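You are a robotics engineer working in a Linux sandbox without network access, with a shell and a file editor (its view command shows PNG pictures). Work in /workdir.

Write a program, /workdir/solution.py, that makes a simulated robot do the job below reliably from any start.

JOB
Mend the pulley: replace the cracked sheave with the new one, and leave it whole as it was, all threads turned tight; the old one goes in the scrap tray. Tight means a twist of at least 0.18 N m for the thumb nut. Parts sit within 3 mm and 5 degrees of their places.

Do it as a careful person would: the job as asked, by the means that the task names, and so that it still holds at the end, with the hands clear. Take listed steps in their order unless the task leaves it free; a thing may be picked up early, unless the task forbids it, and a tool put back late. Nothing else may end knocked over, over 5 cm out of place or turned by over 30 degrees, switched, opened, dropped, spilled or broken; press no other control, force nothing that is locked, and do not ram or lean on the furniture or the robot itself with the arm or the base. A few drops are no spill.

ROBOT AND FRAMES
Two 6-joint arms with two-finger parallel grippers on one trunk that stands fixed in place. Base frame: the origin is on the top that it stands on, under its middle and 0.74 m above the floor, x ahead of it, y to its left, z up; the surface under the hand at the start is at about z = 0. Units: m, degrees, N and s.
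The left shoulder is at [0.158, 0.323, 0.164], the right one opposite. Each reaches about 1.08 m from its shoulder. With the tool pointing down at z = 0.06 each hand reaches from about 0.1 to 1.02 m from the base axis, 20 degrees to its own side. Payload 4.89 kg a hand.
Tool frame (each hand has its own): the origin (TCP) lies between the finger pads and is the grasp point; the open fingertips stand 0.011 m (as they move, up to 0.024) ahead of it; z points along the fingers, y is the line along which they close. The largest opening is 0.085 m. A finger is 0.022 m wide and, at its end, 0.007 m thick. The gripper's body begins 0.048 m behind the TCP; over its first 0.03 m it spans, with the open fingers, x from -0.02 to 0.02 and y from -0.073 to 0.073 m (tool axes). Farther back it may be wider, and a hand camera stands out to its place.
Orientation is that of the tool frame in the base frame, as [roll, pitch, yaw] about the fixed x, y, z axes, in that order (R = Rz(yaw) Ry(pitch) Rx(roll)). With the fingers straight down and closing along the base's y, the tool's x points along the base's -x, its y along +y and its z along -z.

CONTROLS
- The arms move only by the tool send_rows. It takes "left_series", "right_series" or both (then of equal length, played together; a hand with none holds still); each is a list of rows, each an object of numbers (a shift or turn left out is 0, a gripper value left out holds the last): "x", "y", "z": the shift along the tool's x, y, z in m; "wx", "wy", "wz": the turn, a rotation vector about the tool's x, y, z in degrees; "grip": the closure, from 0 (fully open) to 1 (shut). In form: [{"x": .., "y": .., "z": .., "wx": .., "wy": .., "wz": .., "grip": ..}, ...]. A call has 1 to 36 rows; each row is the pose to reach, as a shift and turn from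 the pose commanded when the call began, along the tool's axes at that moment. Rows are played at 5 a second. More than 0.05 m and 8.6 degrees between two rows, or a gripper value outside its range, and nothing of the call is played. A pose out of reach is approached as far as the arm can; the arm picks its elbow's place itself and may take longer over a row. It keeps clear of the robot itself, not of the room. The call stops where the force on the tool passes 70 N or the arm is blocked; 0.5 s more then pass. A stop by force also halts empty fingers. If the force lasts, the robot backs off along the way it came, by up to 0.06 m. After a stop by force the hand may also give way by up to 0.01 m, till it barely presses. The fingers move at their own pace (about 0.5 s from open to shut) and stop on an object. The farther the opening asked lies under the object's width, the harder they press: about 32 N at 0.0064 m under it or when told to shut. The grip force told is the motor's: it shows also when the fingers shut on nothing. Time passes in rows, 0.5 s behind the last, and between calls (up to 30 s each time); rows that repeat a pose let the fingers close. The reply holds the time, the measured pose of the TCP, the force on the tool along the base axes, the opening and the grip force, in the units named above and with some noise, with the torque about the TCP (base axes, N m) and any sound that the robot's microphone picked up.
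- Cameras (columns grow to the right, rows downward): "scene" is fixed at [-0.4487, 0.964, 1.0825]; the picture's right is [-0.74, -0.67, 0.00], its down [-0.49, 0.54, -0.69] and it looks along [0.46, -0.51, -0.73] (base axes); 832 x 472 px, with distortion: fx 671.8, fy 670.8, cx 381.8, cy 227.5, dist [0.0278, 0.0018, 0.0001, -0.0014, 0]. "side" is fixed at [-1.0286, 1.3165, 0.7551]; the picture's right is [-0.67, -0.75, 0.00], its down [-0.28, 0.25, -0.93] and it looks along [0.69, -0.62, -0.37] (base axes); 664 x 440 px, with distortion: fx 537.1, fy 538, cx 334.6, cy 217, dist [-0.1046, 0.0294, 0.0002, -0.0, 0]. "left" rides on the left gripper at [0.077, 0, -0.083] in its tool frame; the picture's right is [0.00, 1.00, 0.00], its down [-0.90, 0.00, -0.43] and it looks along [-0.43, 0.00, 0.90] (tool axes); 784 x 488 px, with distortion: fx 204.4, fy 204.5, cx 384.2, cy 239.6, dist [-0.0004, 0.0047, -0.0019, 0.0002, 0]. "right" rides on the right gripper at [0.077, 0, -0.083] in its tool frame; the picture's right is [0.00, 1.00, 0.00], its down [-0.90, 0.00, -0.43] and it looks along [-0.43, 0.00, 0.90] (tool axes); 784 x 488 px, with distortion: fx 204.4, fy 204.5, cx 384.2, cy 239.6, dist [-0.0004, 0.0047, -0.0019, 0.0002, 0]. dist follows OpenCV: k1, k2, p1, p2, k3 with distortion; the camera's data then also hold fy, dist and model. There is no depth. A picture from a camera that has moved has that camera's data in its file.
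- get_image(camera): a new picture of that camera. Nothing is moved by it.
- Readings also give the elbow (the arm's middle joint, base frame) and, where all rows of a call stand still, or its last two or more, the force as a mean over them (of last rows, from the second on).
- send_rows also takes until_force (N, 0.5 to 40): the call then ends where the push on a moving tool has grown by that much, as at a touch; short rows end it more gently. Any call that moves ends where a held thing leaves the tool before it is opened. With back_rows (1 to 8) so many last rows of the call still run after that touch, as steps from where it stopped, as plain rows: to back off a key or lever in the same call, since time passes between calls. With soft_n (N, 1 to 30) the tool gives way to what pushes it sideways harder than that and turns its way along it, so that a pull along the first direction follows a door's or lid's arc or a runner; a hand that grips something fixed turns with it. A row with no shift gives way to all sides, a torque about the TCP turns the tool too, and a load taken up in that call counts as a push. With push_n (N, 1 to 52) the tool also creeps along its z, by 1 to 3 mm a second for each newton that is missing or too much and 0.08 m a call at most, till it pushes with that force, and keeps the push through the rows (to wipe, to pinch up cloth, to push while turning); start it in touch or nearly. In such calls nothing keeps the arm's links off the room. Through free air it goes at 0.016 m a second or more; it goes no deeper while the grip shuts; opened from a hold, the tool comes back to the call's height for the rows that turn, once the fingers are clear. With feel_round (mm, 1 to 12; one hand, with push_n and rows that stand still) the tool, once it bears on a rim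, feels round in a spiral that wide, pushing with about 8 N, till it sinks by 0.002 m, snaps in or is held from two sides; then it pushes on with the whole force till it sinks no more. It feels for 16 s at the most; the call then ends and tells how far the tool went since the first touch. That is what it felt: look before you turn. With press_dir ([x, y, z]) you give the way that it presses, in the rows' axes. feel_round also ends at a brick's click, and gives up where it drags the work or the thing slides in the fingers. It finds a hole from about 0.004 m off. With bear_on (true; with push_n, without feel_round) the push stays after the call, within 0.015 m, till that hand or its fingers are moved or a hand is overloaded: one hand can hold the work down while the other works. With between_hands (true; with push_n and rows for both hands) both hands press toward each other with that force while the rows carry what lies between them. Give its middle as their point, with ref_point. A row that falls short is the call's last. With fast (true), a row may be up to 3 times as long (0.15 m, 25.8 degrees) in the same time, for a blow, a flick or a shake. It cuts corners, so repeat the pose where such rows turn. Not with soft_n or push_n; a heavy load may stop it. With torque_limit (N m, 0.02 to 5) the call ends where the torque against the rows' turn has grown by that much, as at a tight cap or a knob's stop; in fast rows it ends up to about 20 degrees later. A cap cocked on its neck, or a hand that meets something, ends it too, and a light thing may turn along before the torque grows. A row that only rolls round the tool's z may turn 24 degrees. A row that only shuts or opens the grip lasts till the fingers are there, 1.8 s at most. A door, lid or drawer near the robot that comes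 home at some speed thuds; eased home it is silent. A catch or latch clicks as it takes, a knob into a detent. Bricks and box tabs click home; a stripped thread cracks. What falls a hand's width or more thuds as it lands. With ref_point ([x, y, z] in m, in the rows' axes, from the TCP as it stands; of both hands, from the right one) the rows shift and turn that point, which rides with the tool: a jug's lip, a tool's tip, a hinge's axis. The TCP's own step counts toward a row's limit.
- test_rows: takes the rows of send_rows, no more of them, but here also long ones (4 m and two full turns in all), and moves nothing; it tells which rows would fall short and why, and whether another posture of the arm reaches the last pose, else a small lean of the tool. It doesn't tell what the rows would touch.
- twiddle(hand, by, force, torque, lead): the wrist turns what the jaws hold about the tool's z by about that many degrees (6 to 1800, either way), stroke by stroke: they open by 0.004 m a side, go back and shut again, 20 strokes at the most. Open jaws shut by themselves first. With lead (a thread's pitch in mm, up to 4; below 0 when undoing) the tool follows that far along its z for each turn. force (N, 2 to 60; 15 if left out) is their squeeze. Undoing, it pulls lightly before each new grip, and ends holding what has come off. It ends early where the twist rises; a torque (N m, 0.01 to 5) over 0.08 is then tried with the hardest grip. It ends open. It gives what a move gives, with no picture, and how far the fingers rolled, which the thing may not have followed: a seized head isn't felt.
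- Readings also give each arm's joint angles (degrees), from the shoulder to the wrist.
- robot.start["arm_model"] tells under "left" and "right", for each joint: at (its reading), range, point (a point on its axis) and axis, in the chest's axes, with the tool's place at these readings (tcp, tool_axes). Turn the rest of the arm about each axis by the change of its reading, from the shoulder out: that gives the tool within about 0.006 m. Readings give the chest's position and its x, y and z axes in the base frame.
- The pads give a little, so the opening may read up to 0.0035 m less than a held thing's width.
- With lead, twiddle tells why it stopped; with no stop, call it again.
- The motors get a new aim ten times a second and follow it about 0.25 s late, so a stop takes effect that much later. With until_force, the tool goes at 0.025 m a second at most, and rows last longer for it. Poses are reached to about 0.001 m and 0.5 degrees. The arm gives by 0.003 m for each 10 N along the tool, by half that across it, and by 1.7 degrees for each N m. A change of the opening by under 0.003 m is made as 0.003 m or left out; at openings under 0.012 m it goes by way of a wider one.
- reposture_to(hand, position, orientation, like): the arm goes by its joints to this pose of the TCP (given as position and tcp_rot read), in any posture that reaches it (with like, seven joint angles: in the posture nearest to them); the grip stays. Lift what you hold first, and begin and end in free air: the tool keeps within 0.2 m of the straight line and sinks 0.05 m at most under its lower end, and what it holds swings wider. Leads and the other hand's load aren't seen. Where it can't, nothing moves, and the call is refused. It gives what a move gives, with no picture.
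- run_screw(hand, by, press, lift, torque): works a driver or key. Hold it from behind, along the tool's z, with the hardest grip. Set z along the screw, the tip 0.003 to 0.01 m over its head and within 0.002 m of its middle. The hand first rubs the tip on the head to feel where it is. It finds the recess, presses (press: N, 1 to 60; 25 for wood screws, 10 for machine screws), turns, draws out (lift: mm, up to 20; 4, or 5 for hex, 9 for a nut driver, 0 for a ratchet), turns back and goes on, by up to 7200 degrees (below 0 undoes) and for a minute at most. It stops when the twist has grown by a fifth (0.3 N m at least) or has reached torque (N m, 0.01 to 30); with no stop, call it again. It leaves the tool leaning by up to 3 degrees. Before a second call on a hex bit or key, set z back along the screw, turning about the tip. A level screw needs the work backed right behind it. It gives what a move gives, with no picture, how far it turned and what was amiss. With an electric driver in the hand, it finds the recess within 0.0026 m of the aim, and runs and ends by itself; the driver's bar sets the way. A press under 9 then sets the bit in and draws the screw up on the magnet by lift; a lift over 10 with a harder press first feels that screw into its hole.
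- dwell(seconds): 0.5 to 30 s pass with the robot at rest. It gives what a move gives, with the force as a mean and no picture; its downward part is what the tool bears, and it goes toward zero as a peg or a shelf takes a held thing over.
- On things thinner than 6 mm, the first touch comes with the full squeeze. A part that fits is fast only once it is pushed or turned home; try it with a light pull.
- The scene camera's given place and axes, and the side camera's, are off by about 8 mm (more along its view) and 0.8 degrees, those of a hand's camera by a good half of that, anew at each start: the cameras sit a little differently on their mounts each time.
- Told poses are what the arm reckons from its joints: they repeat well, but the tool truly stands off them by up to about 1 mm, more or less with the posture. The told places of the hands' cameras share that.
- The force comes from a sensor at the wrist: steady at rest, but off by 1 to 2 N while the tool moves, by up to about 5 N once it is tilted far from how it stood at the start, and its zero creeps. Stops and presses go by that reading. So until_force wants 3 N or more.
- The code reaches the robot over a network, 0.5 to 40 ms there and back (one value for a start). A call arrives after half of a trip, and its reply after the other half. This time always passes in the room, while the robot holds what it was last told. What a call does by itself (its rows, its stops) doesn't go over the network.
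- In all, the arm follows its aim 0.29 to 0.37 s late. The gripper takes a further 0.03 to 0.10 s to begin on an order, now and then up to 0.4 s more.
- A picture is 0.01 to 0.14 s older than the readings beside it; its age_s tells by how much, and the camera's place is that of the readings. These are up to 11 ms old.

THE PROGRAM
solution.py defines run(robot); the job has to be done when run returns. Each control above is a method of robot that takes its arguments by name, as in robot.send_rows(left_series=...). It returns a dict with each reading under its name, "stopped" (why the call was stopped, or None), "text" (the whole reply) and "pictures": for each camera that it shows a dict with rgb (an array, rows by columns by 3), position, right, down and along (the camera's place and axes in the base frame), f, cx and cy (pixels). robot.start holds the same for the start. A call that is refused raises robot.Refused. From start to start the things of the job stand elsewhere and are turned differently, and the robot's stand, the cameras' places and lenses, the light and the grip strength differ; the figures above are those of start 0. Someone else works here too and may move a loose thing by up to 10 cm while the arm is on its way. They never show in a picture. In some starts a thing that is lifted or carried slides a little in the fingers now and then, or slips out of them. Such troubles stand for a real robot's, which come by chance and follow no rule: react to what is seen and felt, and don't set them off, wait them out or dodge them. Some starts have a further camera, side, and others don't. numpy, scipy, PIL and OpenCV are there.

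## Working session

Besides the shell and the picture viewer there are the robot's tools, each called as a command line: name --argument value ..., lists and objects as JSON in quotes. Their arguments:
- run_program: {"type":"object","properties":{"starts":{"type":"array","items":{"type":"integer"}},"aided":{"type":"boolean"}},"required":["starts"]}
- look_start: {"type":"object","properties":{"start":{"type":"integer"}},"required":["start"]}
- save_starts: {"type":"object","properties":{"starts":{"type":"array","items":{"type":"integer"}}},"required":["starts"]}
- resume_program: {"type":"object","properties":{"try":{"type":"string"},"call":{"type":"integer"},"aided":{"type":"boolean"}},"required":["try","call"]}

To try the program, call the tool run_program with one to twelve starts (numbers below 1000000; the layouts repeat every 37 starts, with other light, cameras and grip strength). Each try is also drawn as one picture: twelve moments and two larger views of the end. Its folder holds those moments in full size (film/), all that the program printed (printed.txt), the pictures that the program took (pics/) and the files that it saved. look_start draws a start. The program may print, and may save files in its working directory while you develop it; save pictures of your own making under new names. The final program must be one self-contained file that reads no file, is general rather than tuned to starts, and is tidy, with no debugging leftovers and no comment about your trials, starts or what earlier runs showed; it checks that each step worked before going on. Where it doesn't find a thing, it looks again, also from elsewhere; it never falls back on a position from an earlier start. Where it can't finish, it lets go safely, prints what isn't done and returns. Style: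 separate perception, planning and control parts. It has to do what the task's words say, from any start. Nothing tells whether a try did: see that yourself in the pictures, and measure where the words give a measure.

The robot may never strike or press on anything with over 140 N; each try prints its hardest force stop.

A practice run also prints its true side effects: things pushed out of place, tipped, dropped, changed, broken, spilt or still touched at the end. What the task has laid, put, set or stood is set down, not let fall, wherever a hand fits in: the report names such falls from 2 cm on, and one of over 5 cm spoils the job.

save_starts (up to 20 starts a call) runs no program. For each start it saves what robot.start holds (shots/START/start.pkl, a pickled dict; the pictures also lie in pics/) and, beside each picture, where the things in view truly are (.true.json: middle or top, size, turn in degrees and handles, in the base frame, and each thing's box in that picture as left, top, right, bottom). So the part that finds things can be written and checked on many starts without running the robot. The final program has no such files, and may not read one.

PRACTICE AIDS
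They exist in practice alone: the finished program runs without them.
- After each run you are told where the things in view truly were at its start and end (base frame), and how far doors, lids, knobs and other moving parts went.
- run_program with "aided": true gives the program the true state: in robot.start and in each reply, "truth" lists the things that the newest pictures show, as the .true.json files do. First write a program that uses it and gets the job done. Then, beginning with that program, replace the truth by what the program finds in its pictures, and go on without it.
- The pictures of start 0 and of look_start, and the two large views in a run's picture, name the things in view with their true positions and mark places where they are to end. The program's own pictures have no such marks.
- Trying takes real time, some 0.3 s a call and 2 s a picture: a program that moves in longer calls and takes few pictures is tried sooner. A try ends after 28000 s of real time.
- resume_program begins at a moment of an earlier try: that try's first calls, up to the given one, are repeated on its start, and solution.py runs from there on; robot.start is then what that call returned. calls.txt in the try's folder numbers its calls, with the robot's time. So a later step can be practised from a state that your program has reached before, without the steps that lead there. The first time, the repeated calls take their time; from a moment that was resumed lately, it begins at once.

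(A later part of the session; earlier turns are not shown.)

View /tmp/v/a.png

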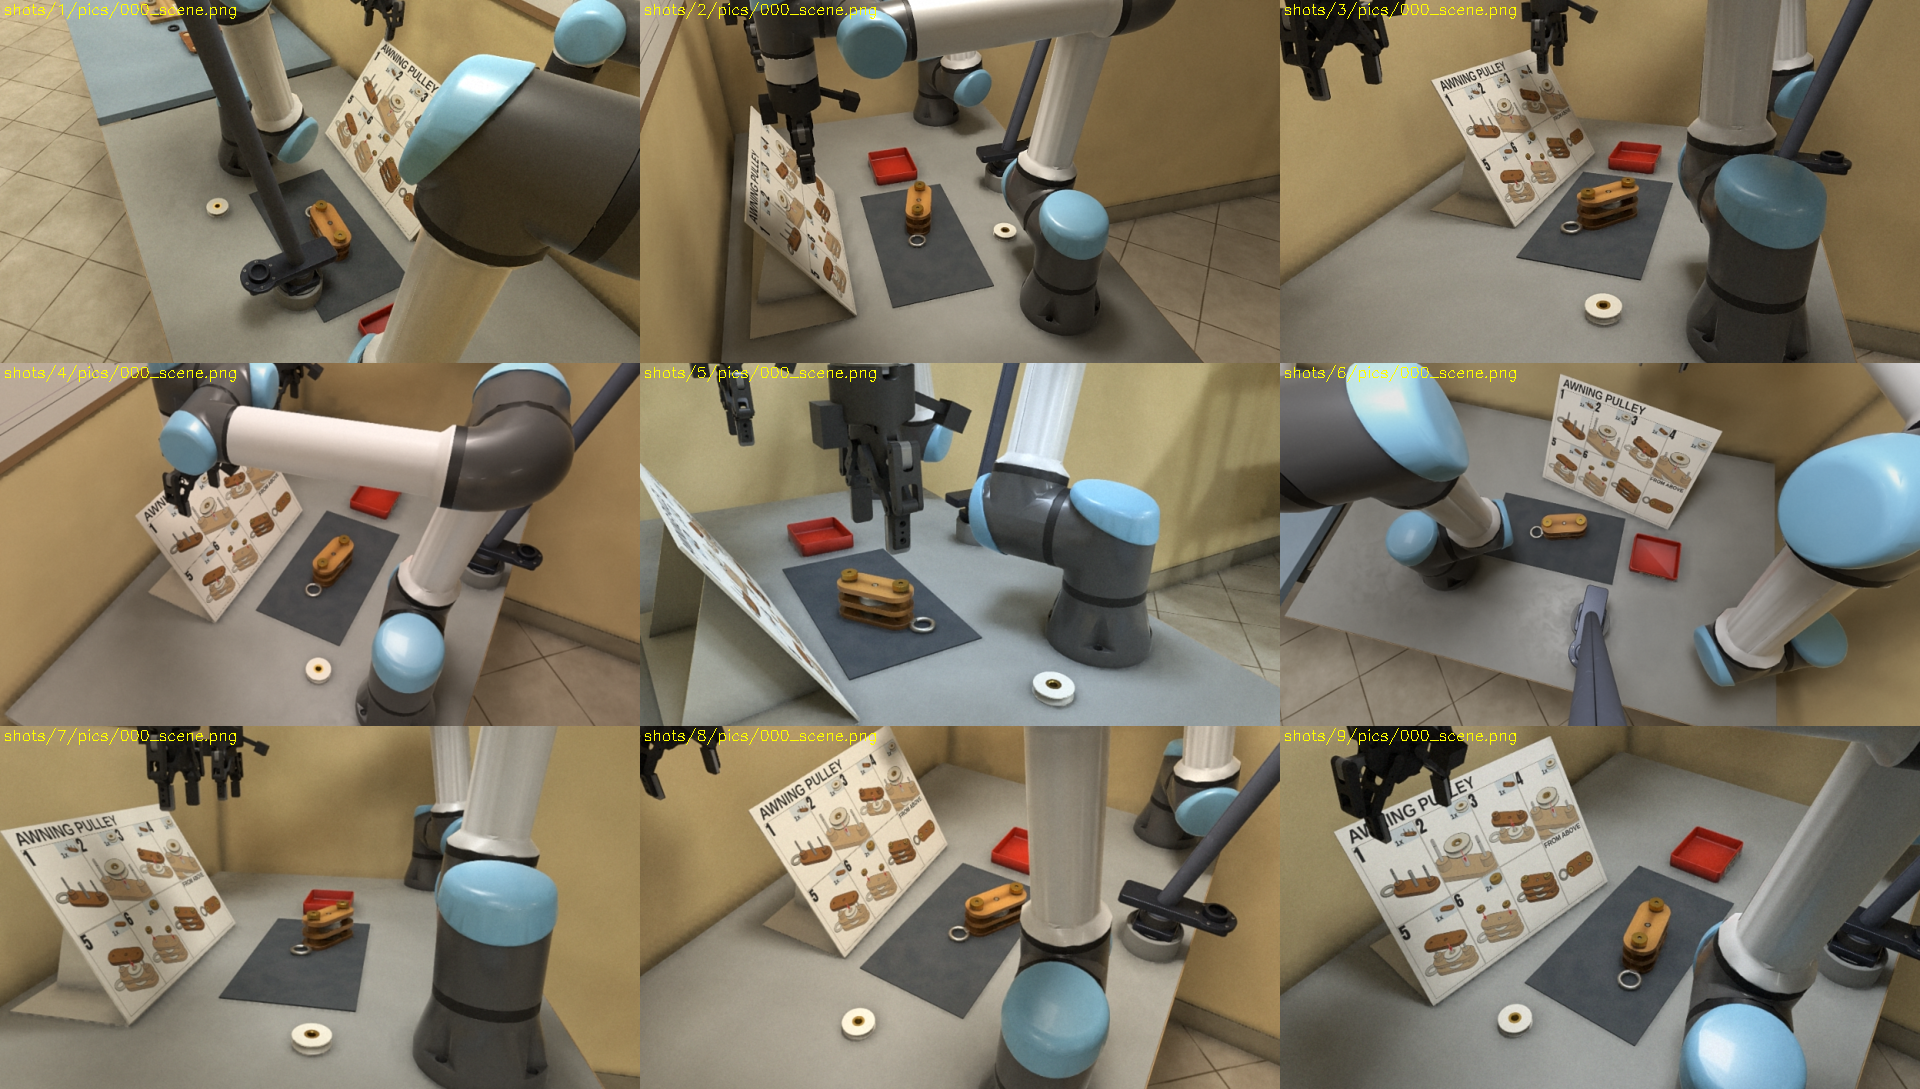

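View /tmp/v/b.png

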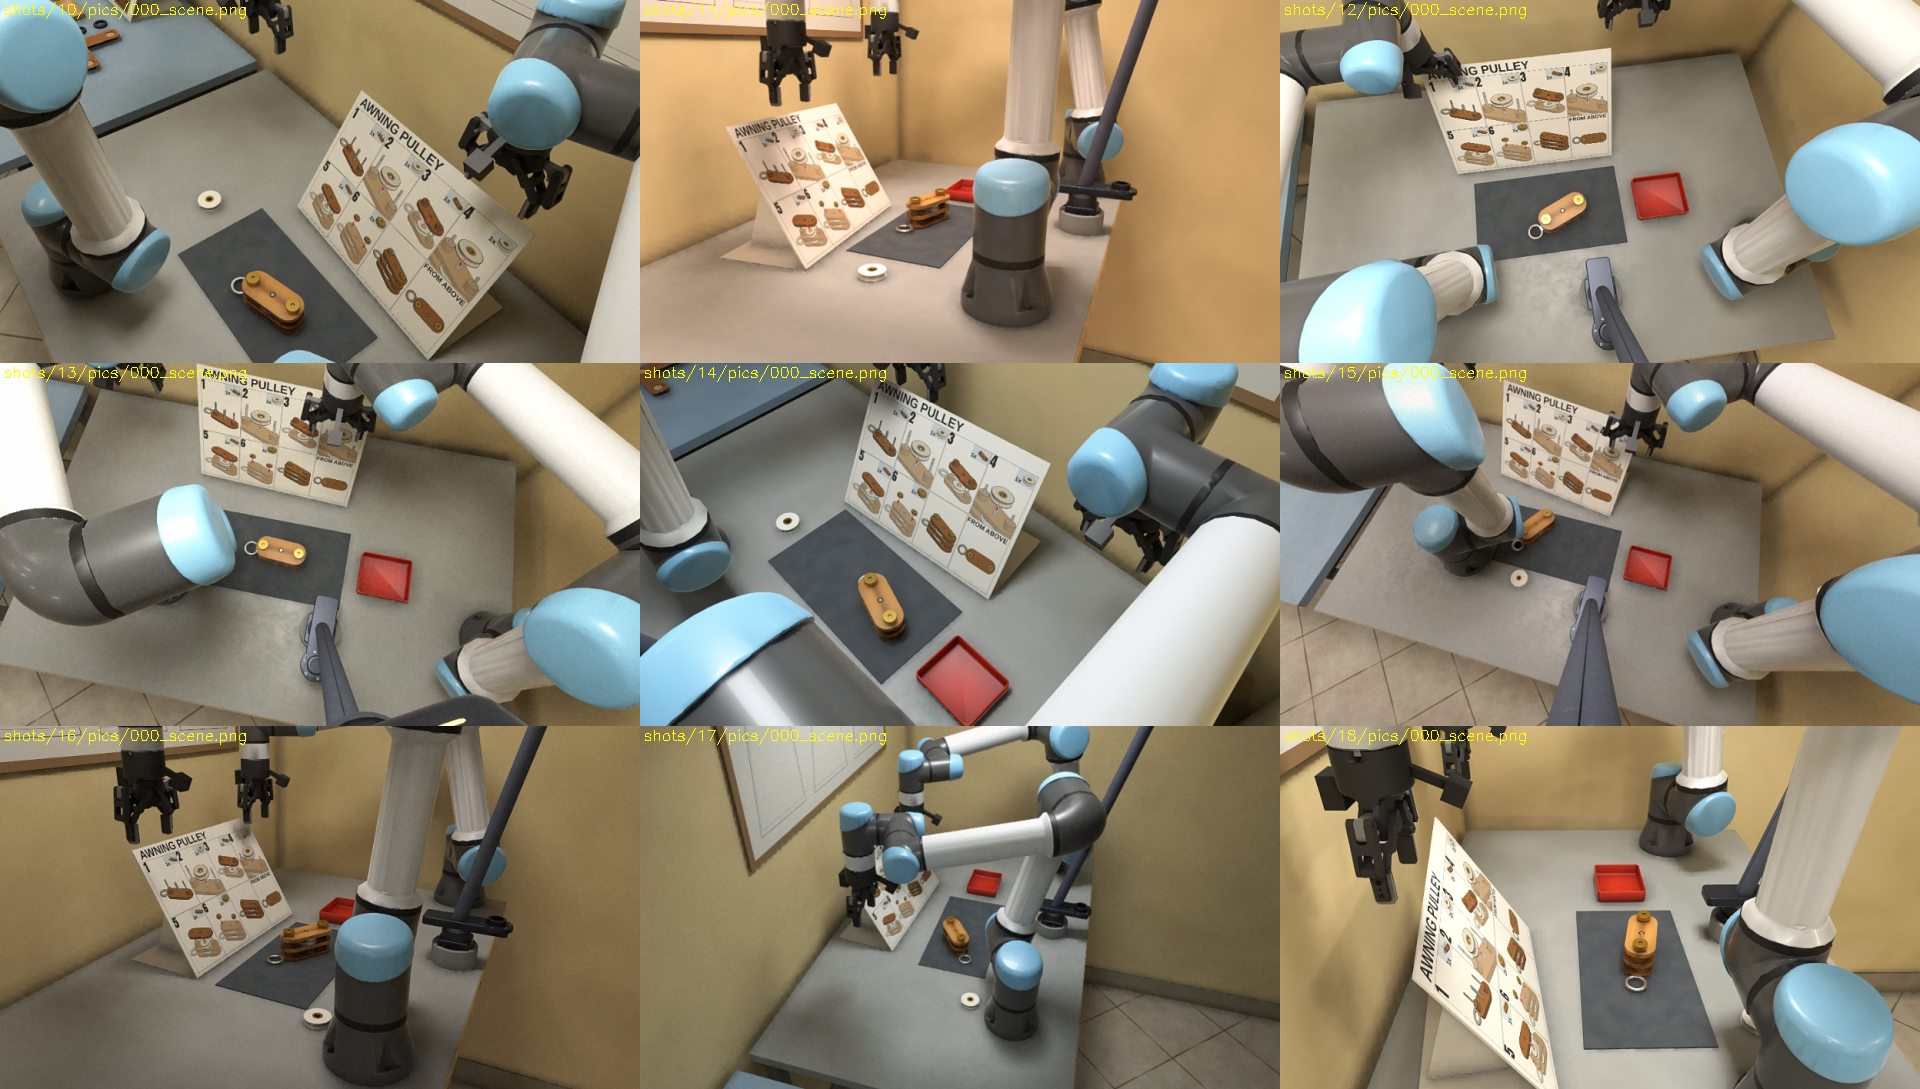

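```bash
cd /workdir; python3 - <<'E'
import cv2
im=cv2.imread('shots/14/pics/000_scene.png')
print(im.shape)
im2=cv2.imread('shots/9/pics/000_scene.png')
import numpy as np
src=np.float32([[55,830-726],[270,738-726],[327,880-726],[152,1002-726]])*im2.shape[1]/640
dst=np.float32([[0,0],[1400,0],[1400,1000],[0,1000]])
src=np.float32([[226,360-363],[410,462-363],[348,598-363],[204,500-363]])*im.shape[1]/640
H=cv2.getPerspectiveTransform(src,dst)
cv2.imwrite('/tmp/v/a.png',cv2.warpPerspective(im,H,(1400,1000),flags=cv2.INTER_CUBIC))
im=cv2.imread('shots/5/pics/000_scene.png')
s=im.shape[1]/640
cv2.imwrite('/tmp/v/b.png',cv2.resize(im[int(190*s):int(345*s),int(180*s):int(450*s)],None,fx=4,fy=4,interpolation=cv2.INTER_CUBIC))
E
```

```text
(472, 832, 3)
```

View /tmp/v/a.png

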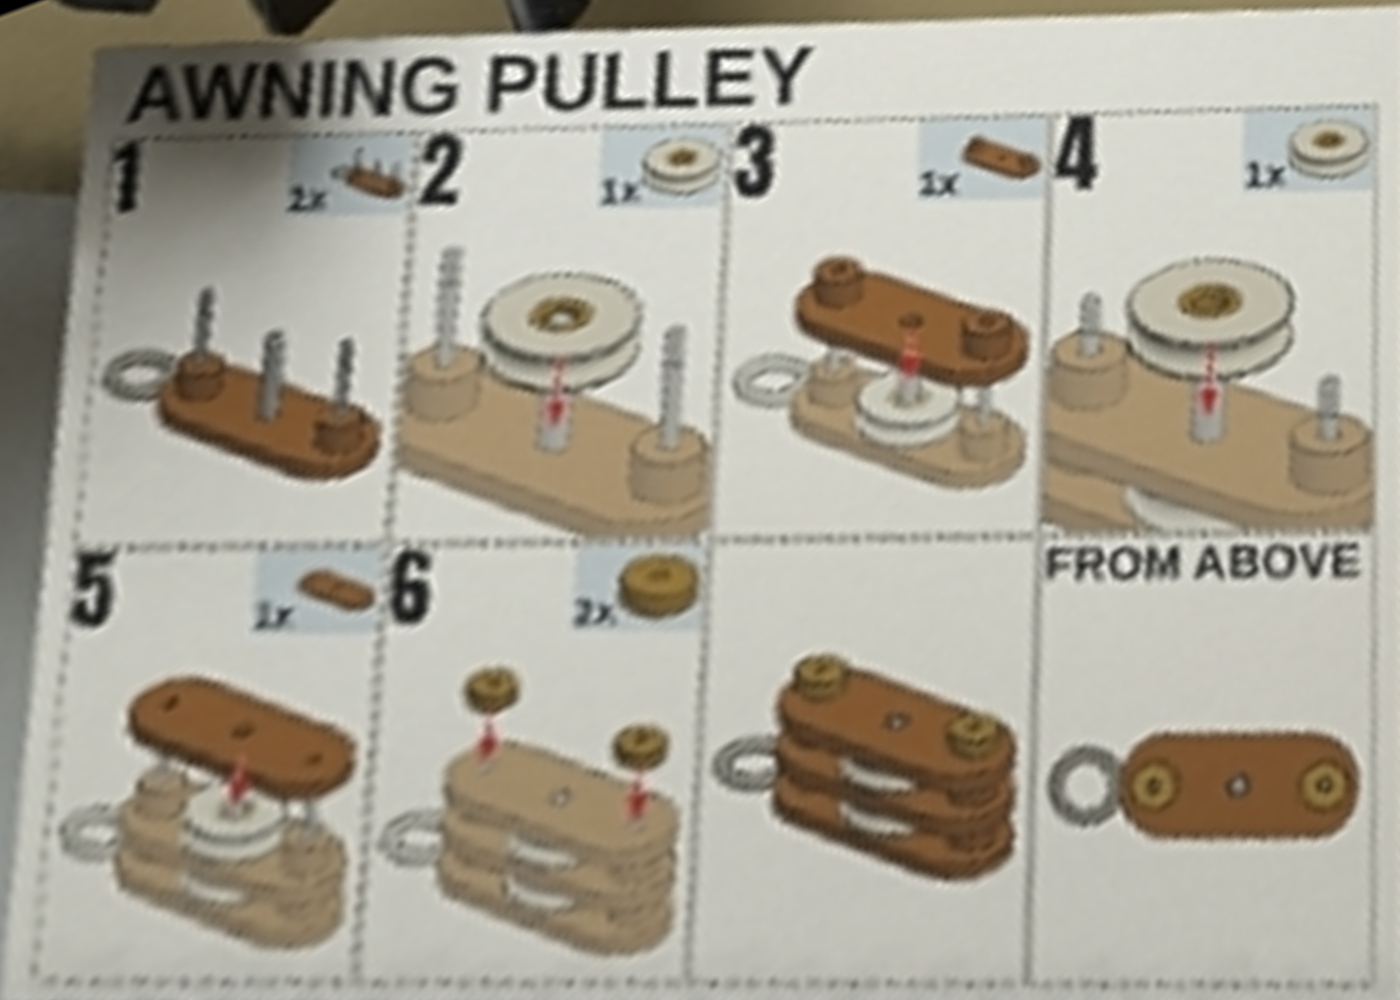

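View /tmp/v/b.png

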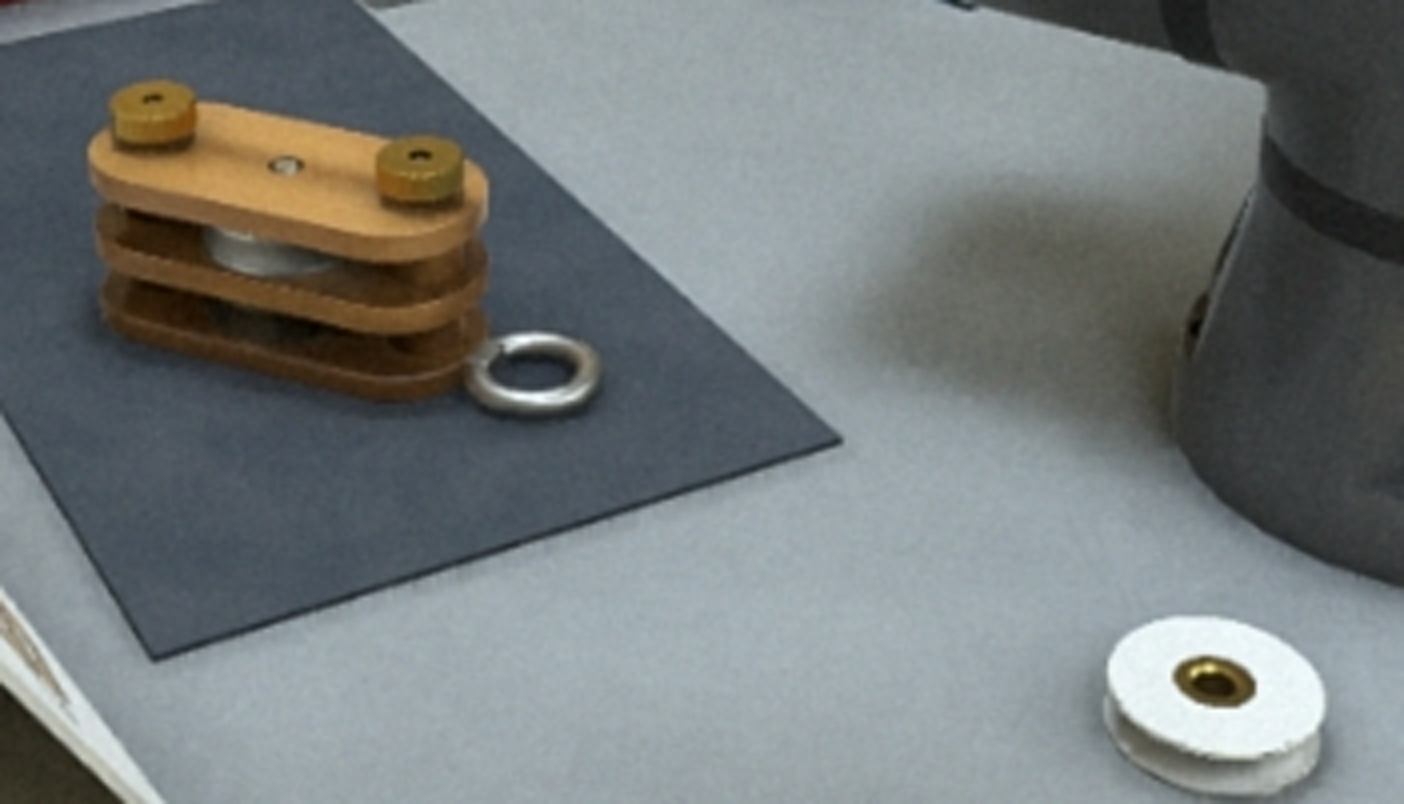

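```bash
cd /workdir; cat > /tmp/cams.py <<'E'
import pickle,numpy as np
from scipy.spatial.transform import Rotation as Ro
np.set_printoptions(precision=4,suppress=True,linewidth=200)
for i in range(40):
    s=pickle.load(open(f'shots/{i}/start.pkl','rb'))
    for h in('right','left'):
        p=s['pictures'][h]; R=Ro.from_euler('xyz',s[h+'_tcp_rot'],degrees=True).as_matrix()
        if h=='right' or i<4: print(i,h,R.T@(p['position']-s[h+'_position']),R.T@p['along'],R.T@p['right'],p['rgb'].shape,p['f'],p['cx'],p['cy'],p['dist'],p['model'],s[h+'_tcp_rot'], s[h+'_joint angles'])
for i in range(0,40,3):
    s=pickle.load(open(f'shots/{i}/start.pkl','rb'))
    for h in('scene','side'):
        p=s['pictures'][h]
        print(i,h,p['position'],p['rgb'].shape,p['f'],p['dist'],p['model'])
E
python3 /tmp/cams.py
```

```text
0 right [ 0.076   0.0001 -0.0827] [-0.4314 -0.0003  0.9022] [0.0019 1.     0.0013] (488, 784, 3) 204.4 384.2 239.6 [-0.0004  0.0047 -0.0019  0.0002  0.    ] radial [180.0, 0.0, 179.9] [40.1, 6.6, 0.0, 86.0, 92.7, 90.0, 40.2]
0 left [ 0.0771  0.0003 -0.0822] [-0.4315  0.0004  0.9022] [0.0016 1.     0.0003] (488, 784, 3) 204.4 384.2 239.6 [-0.0004  0.0047 -0.0019  0.0002  0.    ] radial [-179.9, 0.0, -179.9] [-45.4, -9.8, 0.0, 99.5, 89.6, 89.9, -45.3]
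1 right [ 0.0766 -0.0009 -0.0825] [-0.4301 -0.0009  0.9028] [-0.0011  1.      0.0004] (488, 784, 3) 204.4 384.2 239.6 [-0.0004  0.0047 -0.0019  0.0002  0.    ] radial [179.9, 0.1, -179.9] [27.2, 5.7, 0.0, 91.9, 97.7, 89.9, 27.1]
1 left [ 0.0764 -0.     -0.0821] [-0.4306 -0.0001  0.9026] [-0.0012  1.     -0.0003] (488, 784, 3) 204.4 384.2 239.6 [-0.0004  0.0047 -0.0019  0.0002  0.    ] radial [180.0, 0.0, -179.8] [-21.6, -17.4, 0.0, 114.0, 96.6, 90.0, -21.4]
2 right [ 0.0775  0.0006 -0.0826] [-0.4301 -0.0006  0.9028] [0.     1.     0.0007] (488, 784, 3) 204.4 384.2 239.6 [-0.0004  0.0047 -0.0019  0.0002  0.    ] radial [-180.0, 0.1, -180.0] [18.0, 8.8, 0.0, 79.7, 88.5, 90.0, 18.0]
2 left [ 0.0775 -0.0001 -0.0821] [-0.4305 -0.0013  0.9026] [-0.001   1.      0.0009] (488, 784, 3) 204.4 384.2 239.6 [-0.0004  0.0047 -0.0019  0.0002  0.    ] radial [180.0, 0.0, 180.0] [1.4, -8.0, 0.0, 101.9, 93.8, 90.0, 1.3]
3 right [ 0.0769  0.001  -0.0824] [-0.4312 -0.0001  0.9023] [0.0009 1.     0.0006] (488, 784, 3) 204.4 384.2 239.6 [-0.0004  0.0047 -0.0019  0.0002  0.    ] radial [180.0, 0.0, 180.0] [33.7, 13.9, 0.0, 86.7, 100.7, 90.0, 33.7]
3 left [ 0.077   0.0004 -0.0824] [-0.4317 -0.0001  0.9019] [-0.0003  1.     -0.    ] (488, 784, 3) 204.4 384.2 239.6 [-0.0004  0.0047 -0.0019  0.0002  0.    ] radial [-179.9, -0.1, 180.0] [-19.8, 1.9, 0.0, 93.5, 95.3, 89.9, -19.8]
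4 right [ 0.0761  0.0005 -0.0824] [-0.4291  0.0007  0.9033] [ 0.0003  1.     -0.0007] (488, 784, 3) 204.4 384.2 239.6 [-0.0004  0.0047 -0.0019  0.0002  0.    ] radial [-180.0, 0.0, -180.0] [22.3, 14.0, 0.0, 83.5, 97.6, 90.0, 22.3]
5 right [ 0.0778  0.0009 -0.0822] [-0.4306 -0.0011  0.9025] [-0.0004  1.      0.001 ] (488, 784, 3) 204.4 384.2 239.6 [-0.0004  0.0047 -0.0019  0.0002  0.    ] radial [180.0, 0.0, -180.0] [35.9, 16.0, 0.0, 81.0, 96.9, 90.0, 35.9]
6 right [ 0.0766 -0.0001 -0.0821] [-0.4296 -0.0006  0.9031] [-0.0002  1.      0.0006] (488, 784, 3) 204.4 384.2 239.6 [-0.0004  0.0047 -0.0019  0.0002  0.    ] radial [180.0, 0.1, -180.0] [26.1, 18.0, 0.0, 71.2, 89.2, 90.0, 26.1]
7 right [ 0.0771  0.0011 -0.0824] [-0.4305 -0.0011  0.9026] [0.002  1.     0.0021] (488, 784, 3) 204.4 384.2 239.6 [-0.0004  0.0047 -0.0019  0.0002  0.    ] radial [-180.0, 0.0, 180.0] [19.2, 10.7, 0.0, 88.6, 99.3, 90.0, 19.2]
8 right [ 0.078  -0.0007 -0.0822] [-0.4311 -0.0008  0.9023] [0.0002 1.     0.001 ] (488, 784, 3) 204.4 384.2 239.6 [-0.0004  0.0047 -0.0019  0.0002  0.    ] radial [-180.0, 0.0, 180.0] [23.6, 15.0, 0.0, 77.0, 92.0, 90.0, 23.5]
9 right [ 0.0772 -0.0009 -0.0825] [-0.4299  0.0004  0.9029] [-0.0002  1.     -0.0005] (488, 784, 3) 204.4 384.2 239.6 [-0.0004  0.0047 -0.0019  0.0002  0.    ] radial [-180.0, 0.0, 180.0] [24.7, 16.3, 0.0, 74.5, 90.8, 90.0, 24.7]
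10 right [ 0.0774 -0.0006 -0.0826] [-0.4302  0.      0.9026] [0.001  1.     0.0005] (488, 784, 3) 204.4 384.2 239.6 [-0.0004  0.0047 -0.0019  0.0002  0.    ] radial [-179.9, 0.2, -179.9] [21.8, 12.9, 0.0, 74.4, 87.4, 90.1, 21.7]
11 right [ 0.078   0.     -0.0824] [-0.432  -0.0006  0.9019] [0.0006 1.     0.0009] (488, 784, 3) 204.4 384.2 239.6 [-0.0004  0.0047 -0.0019  0.0002  0.    ] radial [180.0, 0.0, 180.0] [21.2, 12.3, 0.0, 76.8, 89.2, 90.0, 21.2]
12 right [ 0.076   0.0004 -0.0826] [-0.4297 -0.0022  0.903 ] [0.0005 1.     0.0026] (488, 784, 3) 204.4 384.2 239.6 [-0.0004  0.0047 -0.0019  0.0002  0.    ] radial [179.9, 0.1, -180.0] [16.5, 7.5, 0.0, 90.0, 97.5, 89.9, 16.5]
13 right [ 0.0764 -0.0014 -0.0821] [-0.4303 -0.0007  0.9027] [-0.0009  1.      0.0004] (488, 784, 3) 204.4 384.2 239.6 [-0.0004  0.0047 -0.0019  0.0002  0.    ] radial [180.0, 0.0, 180.0] [42.1, 9.4, 0.0, 87.3, 96.7, 90.0, 42.1]
14 right [ 0.0772  0.0008 -0.0824] [-0.4282 -0.0006  0.9037] [0.0007 1.     0.001 ] (488, 784, 3) 204.4 384.2 239.6 [-0.0004  0.0047 -0.0019  0.0002  0.    ] radial [-180.0, 0.0, 180.0] [1.9, -7.0, 0.0, 106.0, 99.0, 90.0, 1.8]
15 right [ 0.0782  0.0003 -0.0824] [-0.4295 -0.0003  0.9031] [-0.0004  1.      0.0001] (488, 784, 3) 204.4 384.2 239.6 [-0.0004  0.0047 -0.0019  0.0002  0.    ] radial [180.0, 0.0, -180.0] [37.8, 5.1, 0.0, 97.8, 103.0, 90.0, 37.8]
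16 right [ 0.0771 -0.0011 -0.0826] [-0.4306 -0.0015  0.9026] [-0.      1.      0.0018] (488, 784, 3) 204.4 384.2 239.6 [-0.0004  0.0047 -0.0019  0.0002  0.    ] radial [-180.0, 0.0, -180.0] [22.3, 14.3, 0.0, 84.8, 99.1, 90.0, 22.4]
17 right [ 0.0761 -0.0004 -0.0821] [-0.4309 -0.0008  0.9024] [0.0002 1.     0.0011] (488, 784, 3) 204.4 384.2 239.6 [-0.0004  0.0047 -0.0019  0.0002  0.    ] radial [-180.0, 0.0, -180.0] [34.0, 14.2, 0.0, 86.3, 100.6, 90.0, 34.0]
18 right [ 0.0774 -0.001  -0.0824] [-0.4306  0.0016  0.9026] [-0.0002  1.     -0.0019] (488, 784, 3) 204.4 384.2 239.6 [-0.0004  0.0047 -0.0019  0.0002  0.    ] radial [-180.0, 0.0, 180.0] [17.5, 8.8, 0.0, 89.8, 98.5, 90.0, 17.5]
19 right [ 0.0756  0.0005 -0.0824] [-0.431  -0.      0.9023] [-0.0003  1.     -0.0001] (488, 784, 3) 204.4 384.2 239.6 [-0.0004  0.0047 -0.0019  0.0002  0.    ] radial [180.0, -0.1, 180.0] [20.5, 11.6, 0.0, 81.5, 93.1, 90.0, 20.5]
20 right [ 0.0756 -0.0009 -0.0824] [-0.4333  0.0011  0.9012] [ 0.0003  1.     -0.0011] (488, 784, 3) 204.4 384.2 239.6 [-0.0004  0.0047 -0.0019  0.0002  0.    ] radial [-180.0, 0.0, -180.0] [24.8, 2.5, 0.0, 87.9, 90.4, 90.0, 24.8]
21 right [ 0.0778 -0.0004 -0.0827] [-0.4309  0.0008  0.9024] [ 0.0005  1.     -0.0006] (488, 784, 3) 204.4 384.2 239.6 [-0.0004  0.0047 -0.0019  0.0002  0.    ] radial [180.0, -0.1, 179.8] [12.3, 3.0, 0.0, 92.8, 95.7, 89.9, 12.4]
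22 right [ 0.0775 -0.0007 -0.0823] [-0.429  -0.0023  0.9033] [-0.0013  1.      0.0019] (488, 784, 3) 204.4 384.2 239.6 [-0.0004  0.0047 -0.0019  0.0002  0.    ] radial [-180.0, 0.0, -180.0] [0.7, -22.7, 0.0, 118.9, 96.2, 90.0, 0.7]
23 right [ 0.0762 -0.0006 -0.0824] [-0.4299  0.0011  0.9029] [ 0.0005  1.     -0.0009] (488, 784, 3) 204.4 384.2 239.6 [-0.0004  0.0047 -0.0019  0.0002  0.    ] radial [180.0, 0.0, 180.0] [40.3, 7.0, 0.0, 86.7, 93.6, 90.0, 40.3]
24 right [ 0.0761  0.0001 -0.0827] [-0.4306  0.0001  0.9025] [0.0004 1.     0.0001] (488, 784, 3) 204.4 384.2 239.6 [-0.0004  0.0047 -0.0019  0.0002  0.    ] radial [180.0, -0.1, -179.9] [15.3, 5.8, 0.0, 82.7, 88.5, 89.9, 15.2]
25 right [ 0.0767  0.0009 -0.0824] [-0.4301 -0.0007  0.9028] [-0.001   1.      0.0003] (488, 784, 3) 204.4 384.2 239.6 [-0.0004  0.0047 -0.0019  0.0002  0.    ] radial [180.0, 0.0, 180.0] [20.3, 12.7, 0.0, 90.5, 103.2, 90.0, 20.3]
26 right [ 0.077   0.0008 -0.0823] [-0.4314  0.      0.9022] [-0.0015  1.     -0.0008] (488, 784, 3) 204.4 384.2 239.6 [-0.0004  0.0047 -0.0019  0.0002  0.    ] radial [180.0, -0.1, -179.9] [40.5, 7.1, 0.0, 86.4, 93.5, 90.0, 40.4]
27 right [ 0.0787  0.0008 -0.0817] [-0.429   0.0008  0.9033] [-0.0009  1.     -0.0012] (488, 784, 3) 204.4 384.2 239.6 [-0.0004  0.0047 -0.0019  0.0002  0.    ] radial [180.0, 0.0, -179.9] [15.9, 6.8, 0.0, 89.4, 96.1, 90.0, 15.8]
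28 right [ 0.0764 -0.0005 -0.0825] [-0.4309  0.0012  0.9024] [ 0.      1.     -0.0014] (488, 784, 3) 204.4 384.2 239.6 [-0.0004  0.0047 -0.0019  0.0002  0.    ] radial [180.0, 0.0, 180.0] [1.8, -0.1, 0.0, 100.0, 99.9, 90.0, 1.8]
29 right [ 0.0777 -0.0006 -0.0826] [-0.4311 -0.0006  0.9023] [-0.0001  1.      0.0005] (488, 784, 3) 204.4 384.2 239.6 [-0.0004  0.0047 -0.0019  0.0002  0.    ] radial [-180.0, 0.0, -180.0] [18.7, 9.6, 0.0, 79.9, 89.5, 90.0, 18.8]
30 right [ 0.0766  0.0012 -0.0824] [-0.4311  0.0008  0.9023] [-0.0002  1.     -0.001 ] (488, 784, 3) 204.4 384.2 239.6 [-0.0004  0.0047 -0.0019  0.0002  0.    ] radial [180.0, 0.0, 180.0] [39.9, 6.4, 0.0, 87.6, 94.1, 90.0, 39.9]
31 right [ 0.0773  0.0015 -0.0823] [-0.4289 -0.0014  0.9033] [-0.0016  1.      0.0008] (488, 784, 3) 204.4 384.2 239.6 [-0.0004  0.0047 -0.0019  0.0002  0.    ] radial [179.9, 0.1, -179.9] [7.5, 13.8, 0.0, 87.6, 101.5, 89.9, 7.4]
32 right [ 0.0761  0.0009 -0.0828] [-0.4303 -0.0004  0.9028] [-0.0014  1.     -0.0002] (488, 784, 3) 204.4 384.2 239.6 [-0.0004  0.0047 -0.0019  0.0002  0.    ] radial [180.0, 0.1, -179.9] [34.9, 14.7, 0.0, 82.3, 97.1, 90.0, 34.8]
33 right [ 0.0762 -0.0002 -0.0825] [-0.4302  0.0012  0.9028] [ 0.0016  1.     -0.0005] (488, 784, 3) 204.4 384.2 239.6 [-0.0004  0.0047 -0.0019  0.0002  0.    ] radial [-180.0, 0.1, 179.9] [22.5, 15.0, 0.0, 86.9, 102.0, 90.0, 22.6]
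34 right [ 0.0761 -0.0001 -0.0822] [-0.4305 -0.0002  0.9025] [-0.0015  1.     -0.0005] (488, 784, 3) 204.4 384.2 239.6 [-0.0004  0.0047 -0.0019  0.0002  0.    ] radial [180.0, 0.0, -180.0] [21.3, 12.9, 0.0, 84.9, 97.8, 90.0, 21.3]
35 right [ 0.0758 -0.0008 -0.0822] [-0.4307 -0.0006  0.9026] [-0.0003  1.      0.0004] (488, 784, 3) 204.4 384.2 239.6 [-0.0004  0.0047 -0.0019  0.0002  0.    ] radial [179.9, -0.1, 180.0] [22.2, 13.5, 0.0, 80.6, 94.1, 89.9, 22.2]
36 right [ 0.0768  0.0009 -0.0824] [-0.4303 -0.0003  0.9027] [0.0005 1.     0.0005] (488, 784, 3) 204.4 384.2 239.6 [-0.0004  0.0047 -0.0019  0.0002  0.    ] radial [-180.0, 0.0, -180.0] [34.4, 14.6, 0.0, 85.0, 99.7, 90.0, 34.4]
37 right [ 0.0777 -0.0001 -0.0824] [-0.4297 -0.0008  0.903 ] [-0.0007  1.      0.0005] (488, 784, 3) 204.4 384.2 239.6 [-0.0004  0.0047 -0.0019  0.0002  0.    ] radial [180.0, 0.0, 180.0] [43.1, 11.1, 0.0, 88.7, 99.8, 90.0, 43.1]
38 right [ 0.0761  0.     -0.0824] [-0.4313  0.0013  0.9022] [ 0.0017  1.     -0.0006] (488, 784, 3) 204.4 384.2 239.6 [-0.0004  0.0047 -0.0019  0.0002  0.    ] radial [180.0, 0.0, -180.0] [27.9, 6.4, 0.0, 90.0, 96.4, 90.0, 27.9]
39 right [ 0.0756 -0.0004 -0.0823] [-0.4291  0.0007  0.9033] [ 0.0006  1.     -0.0005] (488, 784, 3) 204.4 384.2 239.6 [-0.0004  0.0047 -0.0019  0.0002  0.    ] radial [-180.0, -0.1, -179.9] [14.8, 6.7, 0.0, 96.2, 102.8, 90.0, 14.7]
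0 scene [-0.4487  0.964   1.0825] (472, 832, 3) 671.8 [ 0.0278  0.0018  0.0001 -0.0014  0.    ] radial
0 side [-1.0286  1.3165  0.7551] (440, 664, 3) 537.1 [-0.1046  0.0294  0.0002 -0.      0.    ] radial
3 scene [0.1215 0.9619 0.4449] (472, 832, 3) 622.4 [ 0.0278  0.0018  0.0001 -0.0014  0.    ] radial
3 side [0.0201 0.1014 1.0262] (440, 664, 3) 464.5 [-0.1046  0.0294  0.0002 -0.      0.    ] radial
6 scene [-0.1002  0.0141  0.8297] (472, 832, 3) 392.9 [ 0.0278  0.0018  0.0001 -0.0014  0.    ] radial
6 side [0.2462 1.7205 0.6594] (440, 664, 3) 537.1 [-0.1046  0.0294  0.0002 -0.      0.    ] radial
9 scene [0.0392 0.7315 0.6806] (472, 832, 3) 671.8 [ 0.0278  0.0018  0.0001 -0.0014  0.    ] radial
9 side [-0.3601  1.5076  0.547 ] (440, 664, 3) 537.1 [-0.1046  0.0294  0.0002 -0.      0.    ] radial
12 scene [-0.0188  0.0582  0.9548] (472, 832, 3) 482.8 [ 0.0278  0.0018  0.0001 -0.0014  0.    ] radial
12 side [0.2507 1.1503 0.4921] (440, 664, 3) 537.1 [-0.1046  0.0294  0.0002 -0.      0.    ] radial
15 scene [-0.1033  0.016   0.8279] (472, 832, 3) 352.6 [ 0.0278  0.0018  0.0001 -0.0014  0.    ] radial
15 side [0.447  1.0106 0.3888] (440, 664, 3) 537.1 [-0.1046  0.0294  0.0002 -0.      0.    ] radial
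18 scene [0.3555 0.7805 0.5953] (472, 832, 3) 621.3 [ 0.0278  0.0018  0.0001 -0.0014  0.    ] radial
18 side [-0.0884  0.0487  0.9713] (440, 664, 3) 438.7 [-0.1046  0.0294  0.0002 -0.      0.    ] radial
21 scene [-0.088   0.0063  0.8388] (472, 832, 3) 382.1 [ 0.0278  0.0018  0.0001 -0.0014  0.    ] radial
21 side [0.4009 1.2773 0.366 ] (440, 664, 3) 537.1 [-0.1046  0.0294  0.0002 -0.      0.    ] radial
24 scene [-0.0975  0.0208  0.8331] (472, 832, 3) 316.6 [ 0.0278  0.0018  0.0001 -0.0014  0.    ] radial
24 side [0.4536 0.88   0.4978] (440, 664, 3) 494.3 [-0.1046  0.0294  0.0002 -0.      0.    ] radial
27 scene [0.0967 0.7357 0.7377] (472, 832, 3) 671.8 [ 0.0278  0.0018  0.0001 -0.0014  0.    ] radial
27 side [ 0.0006 -0.0131  1.0258] (440, 664, 3) 411.8 [-0.1046  0.0294  0.0002 -0.      0.    ] radial
30 scene [-0.7055  1.1487  0.4022] (472, 832, 3) 671.8 [ 0.0278  0.0018  0.0001 -0.0014  0.    ] radial
30 side [-0.1868 -0.2685  0.926 ] (440, 664, 3) 519.0 [-0.1046  0.0294  0.0002 -0.      0.    ] radial
33 scene [-0.0384  0.8118  0.6097] (472, 832, 3) 608.4 [ 0.0278  0.0018  0.0001 -0.0014  0.    ] radial
33 side [-0.0214  1.7077  0.4486] (440, 664, 3) 537.1 [-0.1046  0.0294  0.0002 -0.      0.    ] radial
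36 scene [ 0.1981 -0.2062  1.0068] (472, 832, 3) 541.8 [ 0.0278  0.0018  0.0001 -0.0014  0.    ] radial
36 side [-0.3448 -0.3568  0.6943] (440, 664, 3) 502.8 [-0.1046  0.0294  0.0002 -0.      0.    ] radial
39 scene [-0.1021 -0.3039  0.8914] (472, 832, 3) 483.6 [ 0.0278  0.0018  0.0001 -0.0014  0.    ] radial
39 side [0.3544 1.29   0.6451] (440, 664, 3) 537.1 [-0.1046  0.0294  0.0002 -0.      0.    ] radial
```

View /tmp/v/c.png

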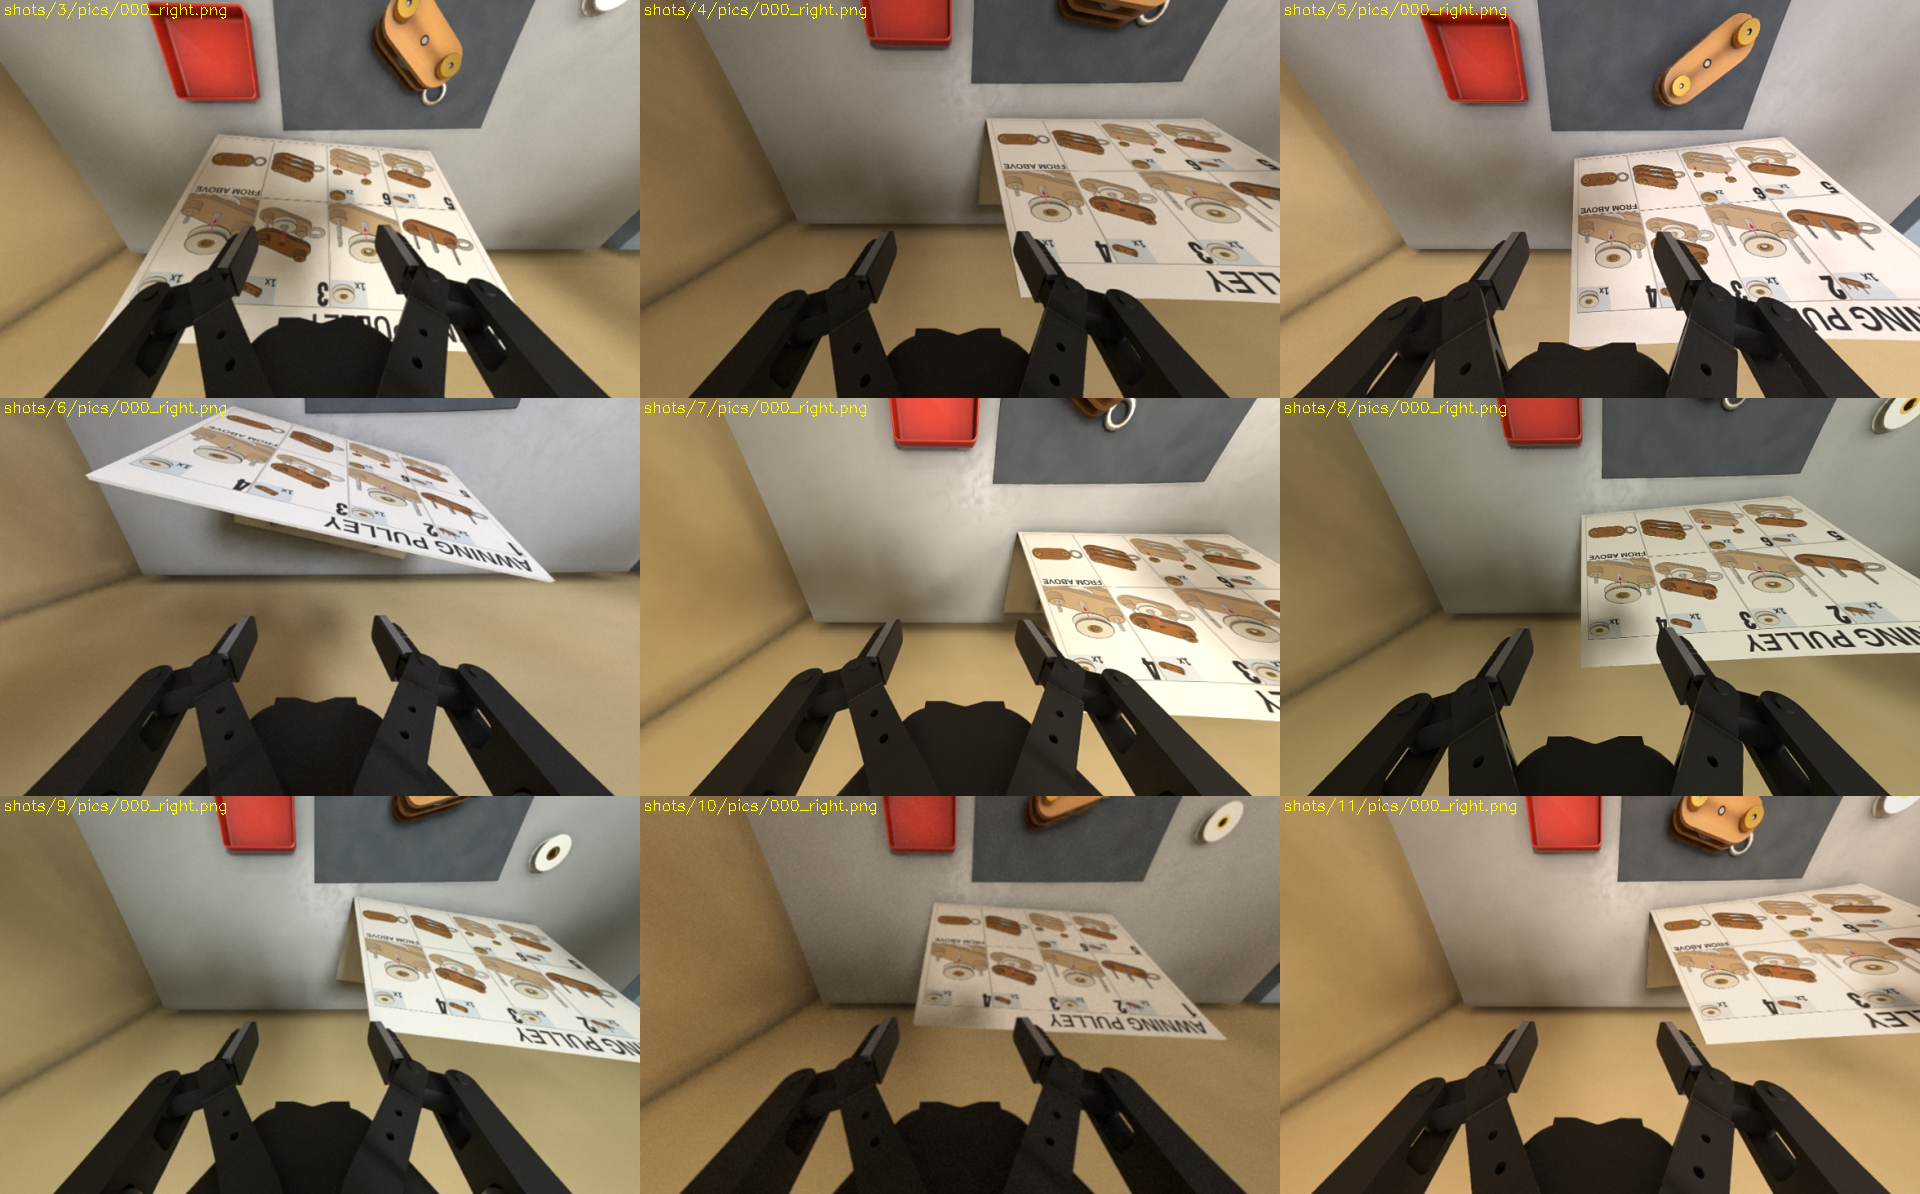

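```bash
mkdir -p /workdir/dev && cd /workdir/dev && cat > xlib.py <<'E'
import numpy as np, pickle, json, time, os
import cv2
from scipy.spatial.transform import Rotation as Ro
np.set_printoptions(precision=4,suppress=True,linewidth=200)
def rz(d): return Ro.from_euler('z',d,degrees=True).as_matrix()
def ry(d): return Ro.from_euler('y',d,degrees=True).as_matrix()
def rx(d): return Ro.from_euler('x',d,degrees=True).as_matrix()
DOWN=np.diag([-1.,1,-1])
def down(yaw,tilt=0): return rz(yaw)@DOWN@ry(tilt)
class X:
    def __init__(s,robot):
        s.r=robot; s.last=robot.start; s.log=[]; s.n=0
    def pose(s,h):
        return np.array(s.last[h+'_position']),Ro.from_euler('xyz',s.last[h+'_tcp_rot'],degrees=True).as_matrix()
    def take(s,rep,tag=''):
        if 'right_position' in rep: s.last=rep
        s.log.append((tag,rep)); return rep
    def show(s,h,tag=''):
        l=s.last
        print(tag,'t',l['time_s'],l[h+'_position'],l[h+'_tcp_rot'],'F',l[h+'_contact_force'],'T',l[h+'_ft_torque'],'op',l[h+'_opening'],l[h+'_grip_force'],'q',l[h+'_joint angles'],'stop',l['stopped'])
    def rows(s,h,p,R,step=0.03,ang=8,grip=None,n=None):
        p0,R0=s.pose(h)
        if p is None:p=p0
        if R is None:R=R0
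        d=R0.T@(np.array(p)-p0); w=Ro.from_matrix(R0.T@R).as_rotvec(degrees=True)
        n=n or int(max(1,np.ceil(np.linalg.norm(d)/step),np.ceil(np.linalg.norm(w)/ang)))
        out=[]
        for i in range(1,n+1):
            a=d*i/n;b=w*i/n
            r=dict(x=a[0],y=a[1],z=a[2],wx=b[0],wy=b[1],wz=b[2])
            r={k:float(v) for k,v in r.items()}
            if grip is not None:r['grip']=float(grip)
            out.append(r)
        return out
    def move(s,h,p=None,R=None,step=0.03,ang=8,grip=None,hold=0,**k):
        while True:
            rows=s.rows(h,p,R,step,ang,grip)
            part=rows[:34]
            if len(rows)<=34: part=part+[part[-1]]*hold
            rep=s.take(s.r.send_rows(**{h+'_series':part},**k),'move')
            if rep['stopped']: print('STOP',rep['stopped'])
            if len(rows)<=34 or rep['stopped']: return rep
    def grip(s,h,g):
        return s.take(s.r.send_rows(**{h+'_series':[{'grip':float(g)}]}),'grip')
    def pic(s,c,tag=''):
        return s.take(s.r.get_image(camera=c),'pic '+tag)
    def save(s,name='log.pkl'):
        pickle.dump(s.log,open(name,'wb'))
def truth(rep,name):
    return [t for t in things(rep) if t['name']==name]
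def things(rep):
    t=rep.get('truth',[])
    return t['things'] if isinstance(t,dict) else t
E
cat > e1.py <<'E'
def run(robot):
    x=X(robot)
    print(robot.start.get('truth'))
    c=np.array(truth(robot.start,'outer cheek')[0]['centre']); yaw=truth(robot.start,'outer cheek')[0]['yaw']
    p,R=x.pose('left')
    x.move('left',[0.35,0.65,0.35]); x.show('left')
    rep=x.move('right',[c[0],c[1],0.30],down(0)); print(rep['text']); print(rep.keys()); print({k:v['rgb'].shape for k,v in rep.get('pictures',{}).items()})
    rep=x.pic('right'); print(rep['text']); print(rep.keys()); print(rep.get('truth'))
    for z,yw in ((0.2,0),(0.12,0),(0.12,45),(0.12,yaw+180),(0.095,yaw+180),(0.12,-45),(0.12,yaw)):
        x.move('right',[c[0],c[1],z],down(yw),hold=2); x.show('right'); x.pic('right'); x.show('right')
    x.move('right',[c[0],c[1],0.12],down(yaw+90),hold=2)
    x.move('right',[c[0]+0.06,c[1],0.11],down(yaw+90),hold=2); x.pic('right')
    x.move('right',[c[0]-0.02,c[1],0.11],down(yaw+90,-30),hold=2); x.pic('right');x.show('right')
    x.move('right',[c[0]-0.02,c[1],0.11],down(yaw+90,30),hold=2); x.pic('right');x.show('right')
    x.pic('scene'); x.pic('side')
    print(robot.test_rows(right_series=[{'x':0.35,'y':-0.15,'z':0.0}])['text'])
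    x.save()
E
cat xlib.py e1.py > ../solution.py
```

```text
(no output)
```

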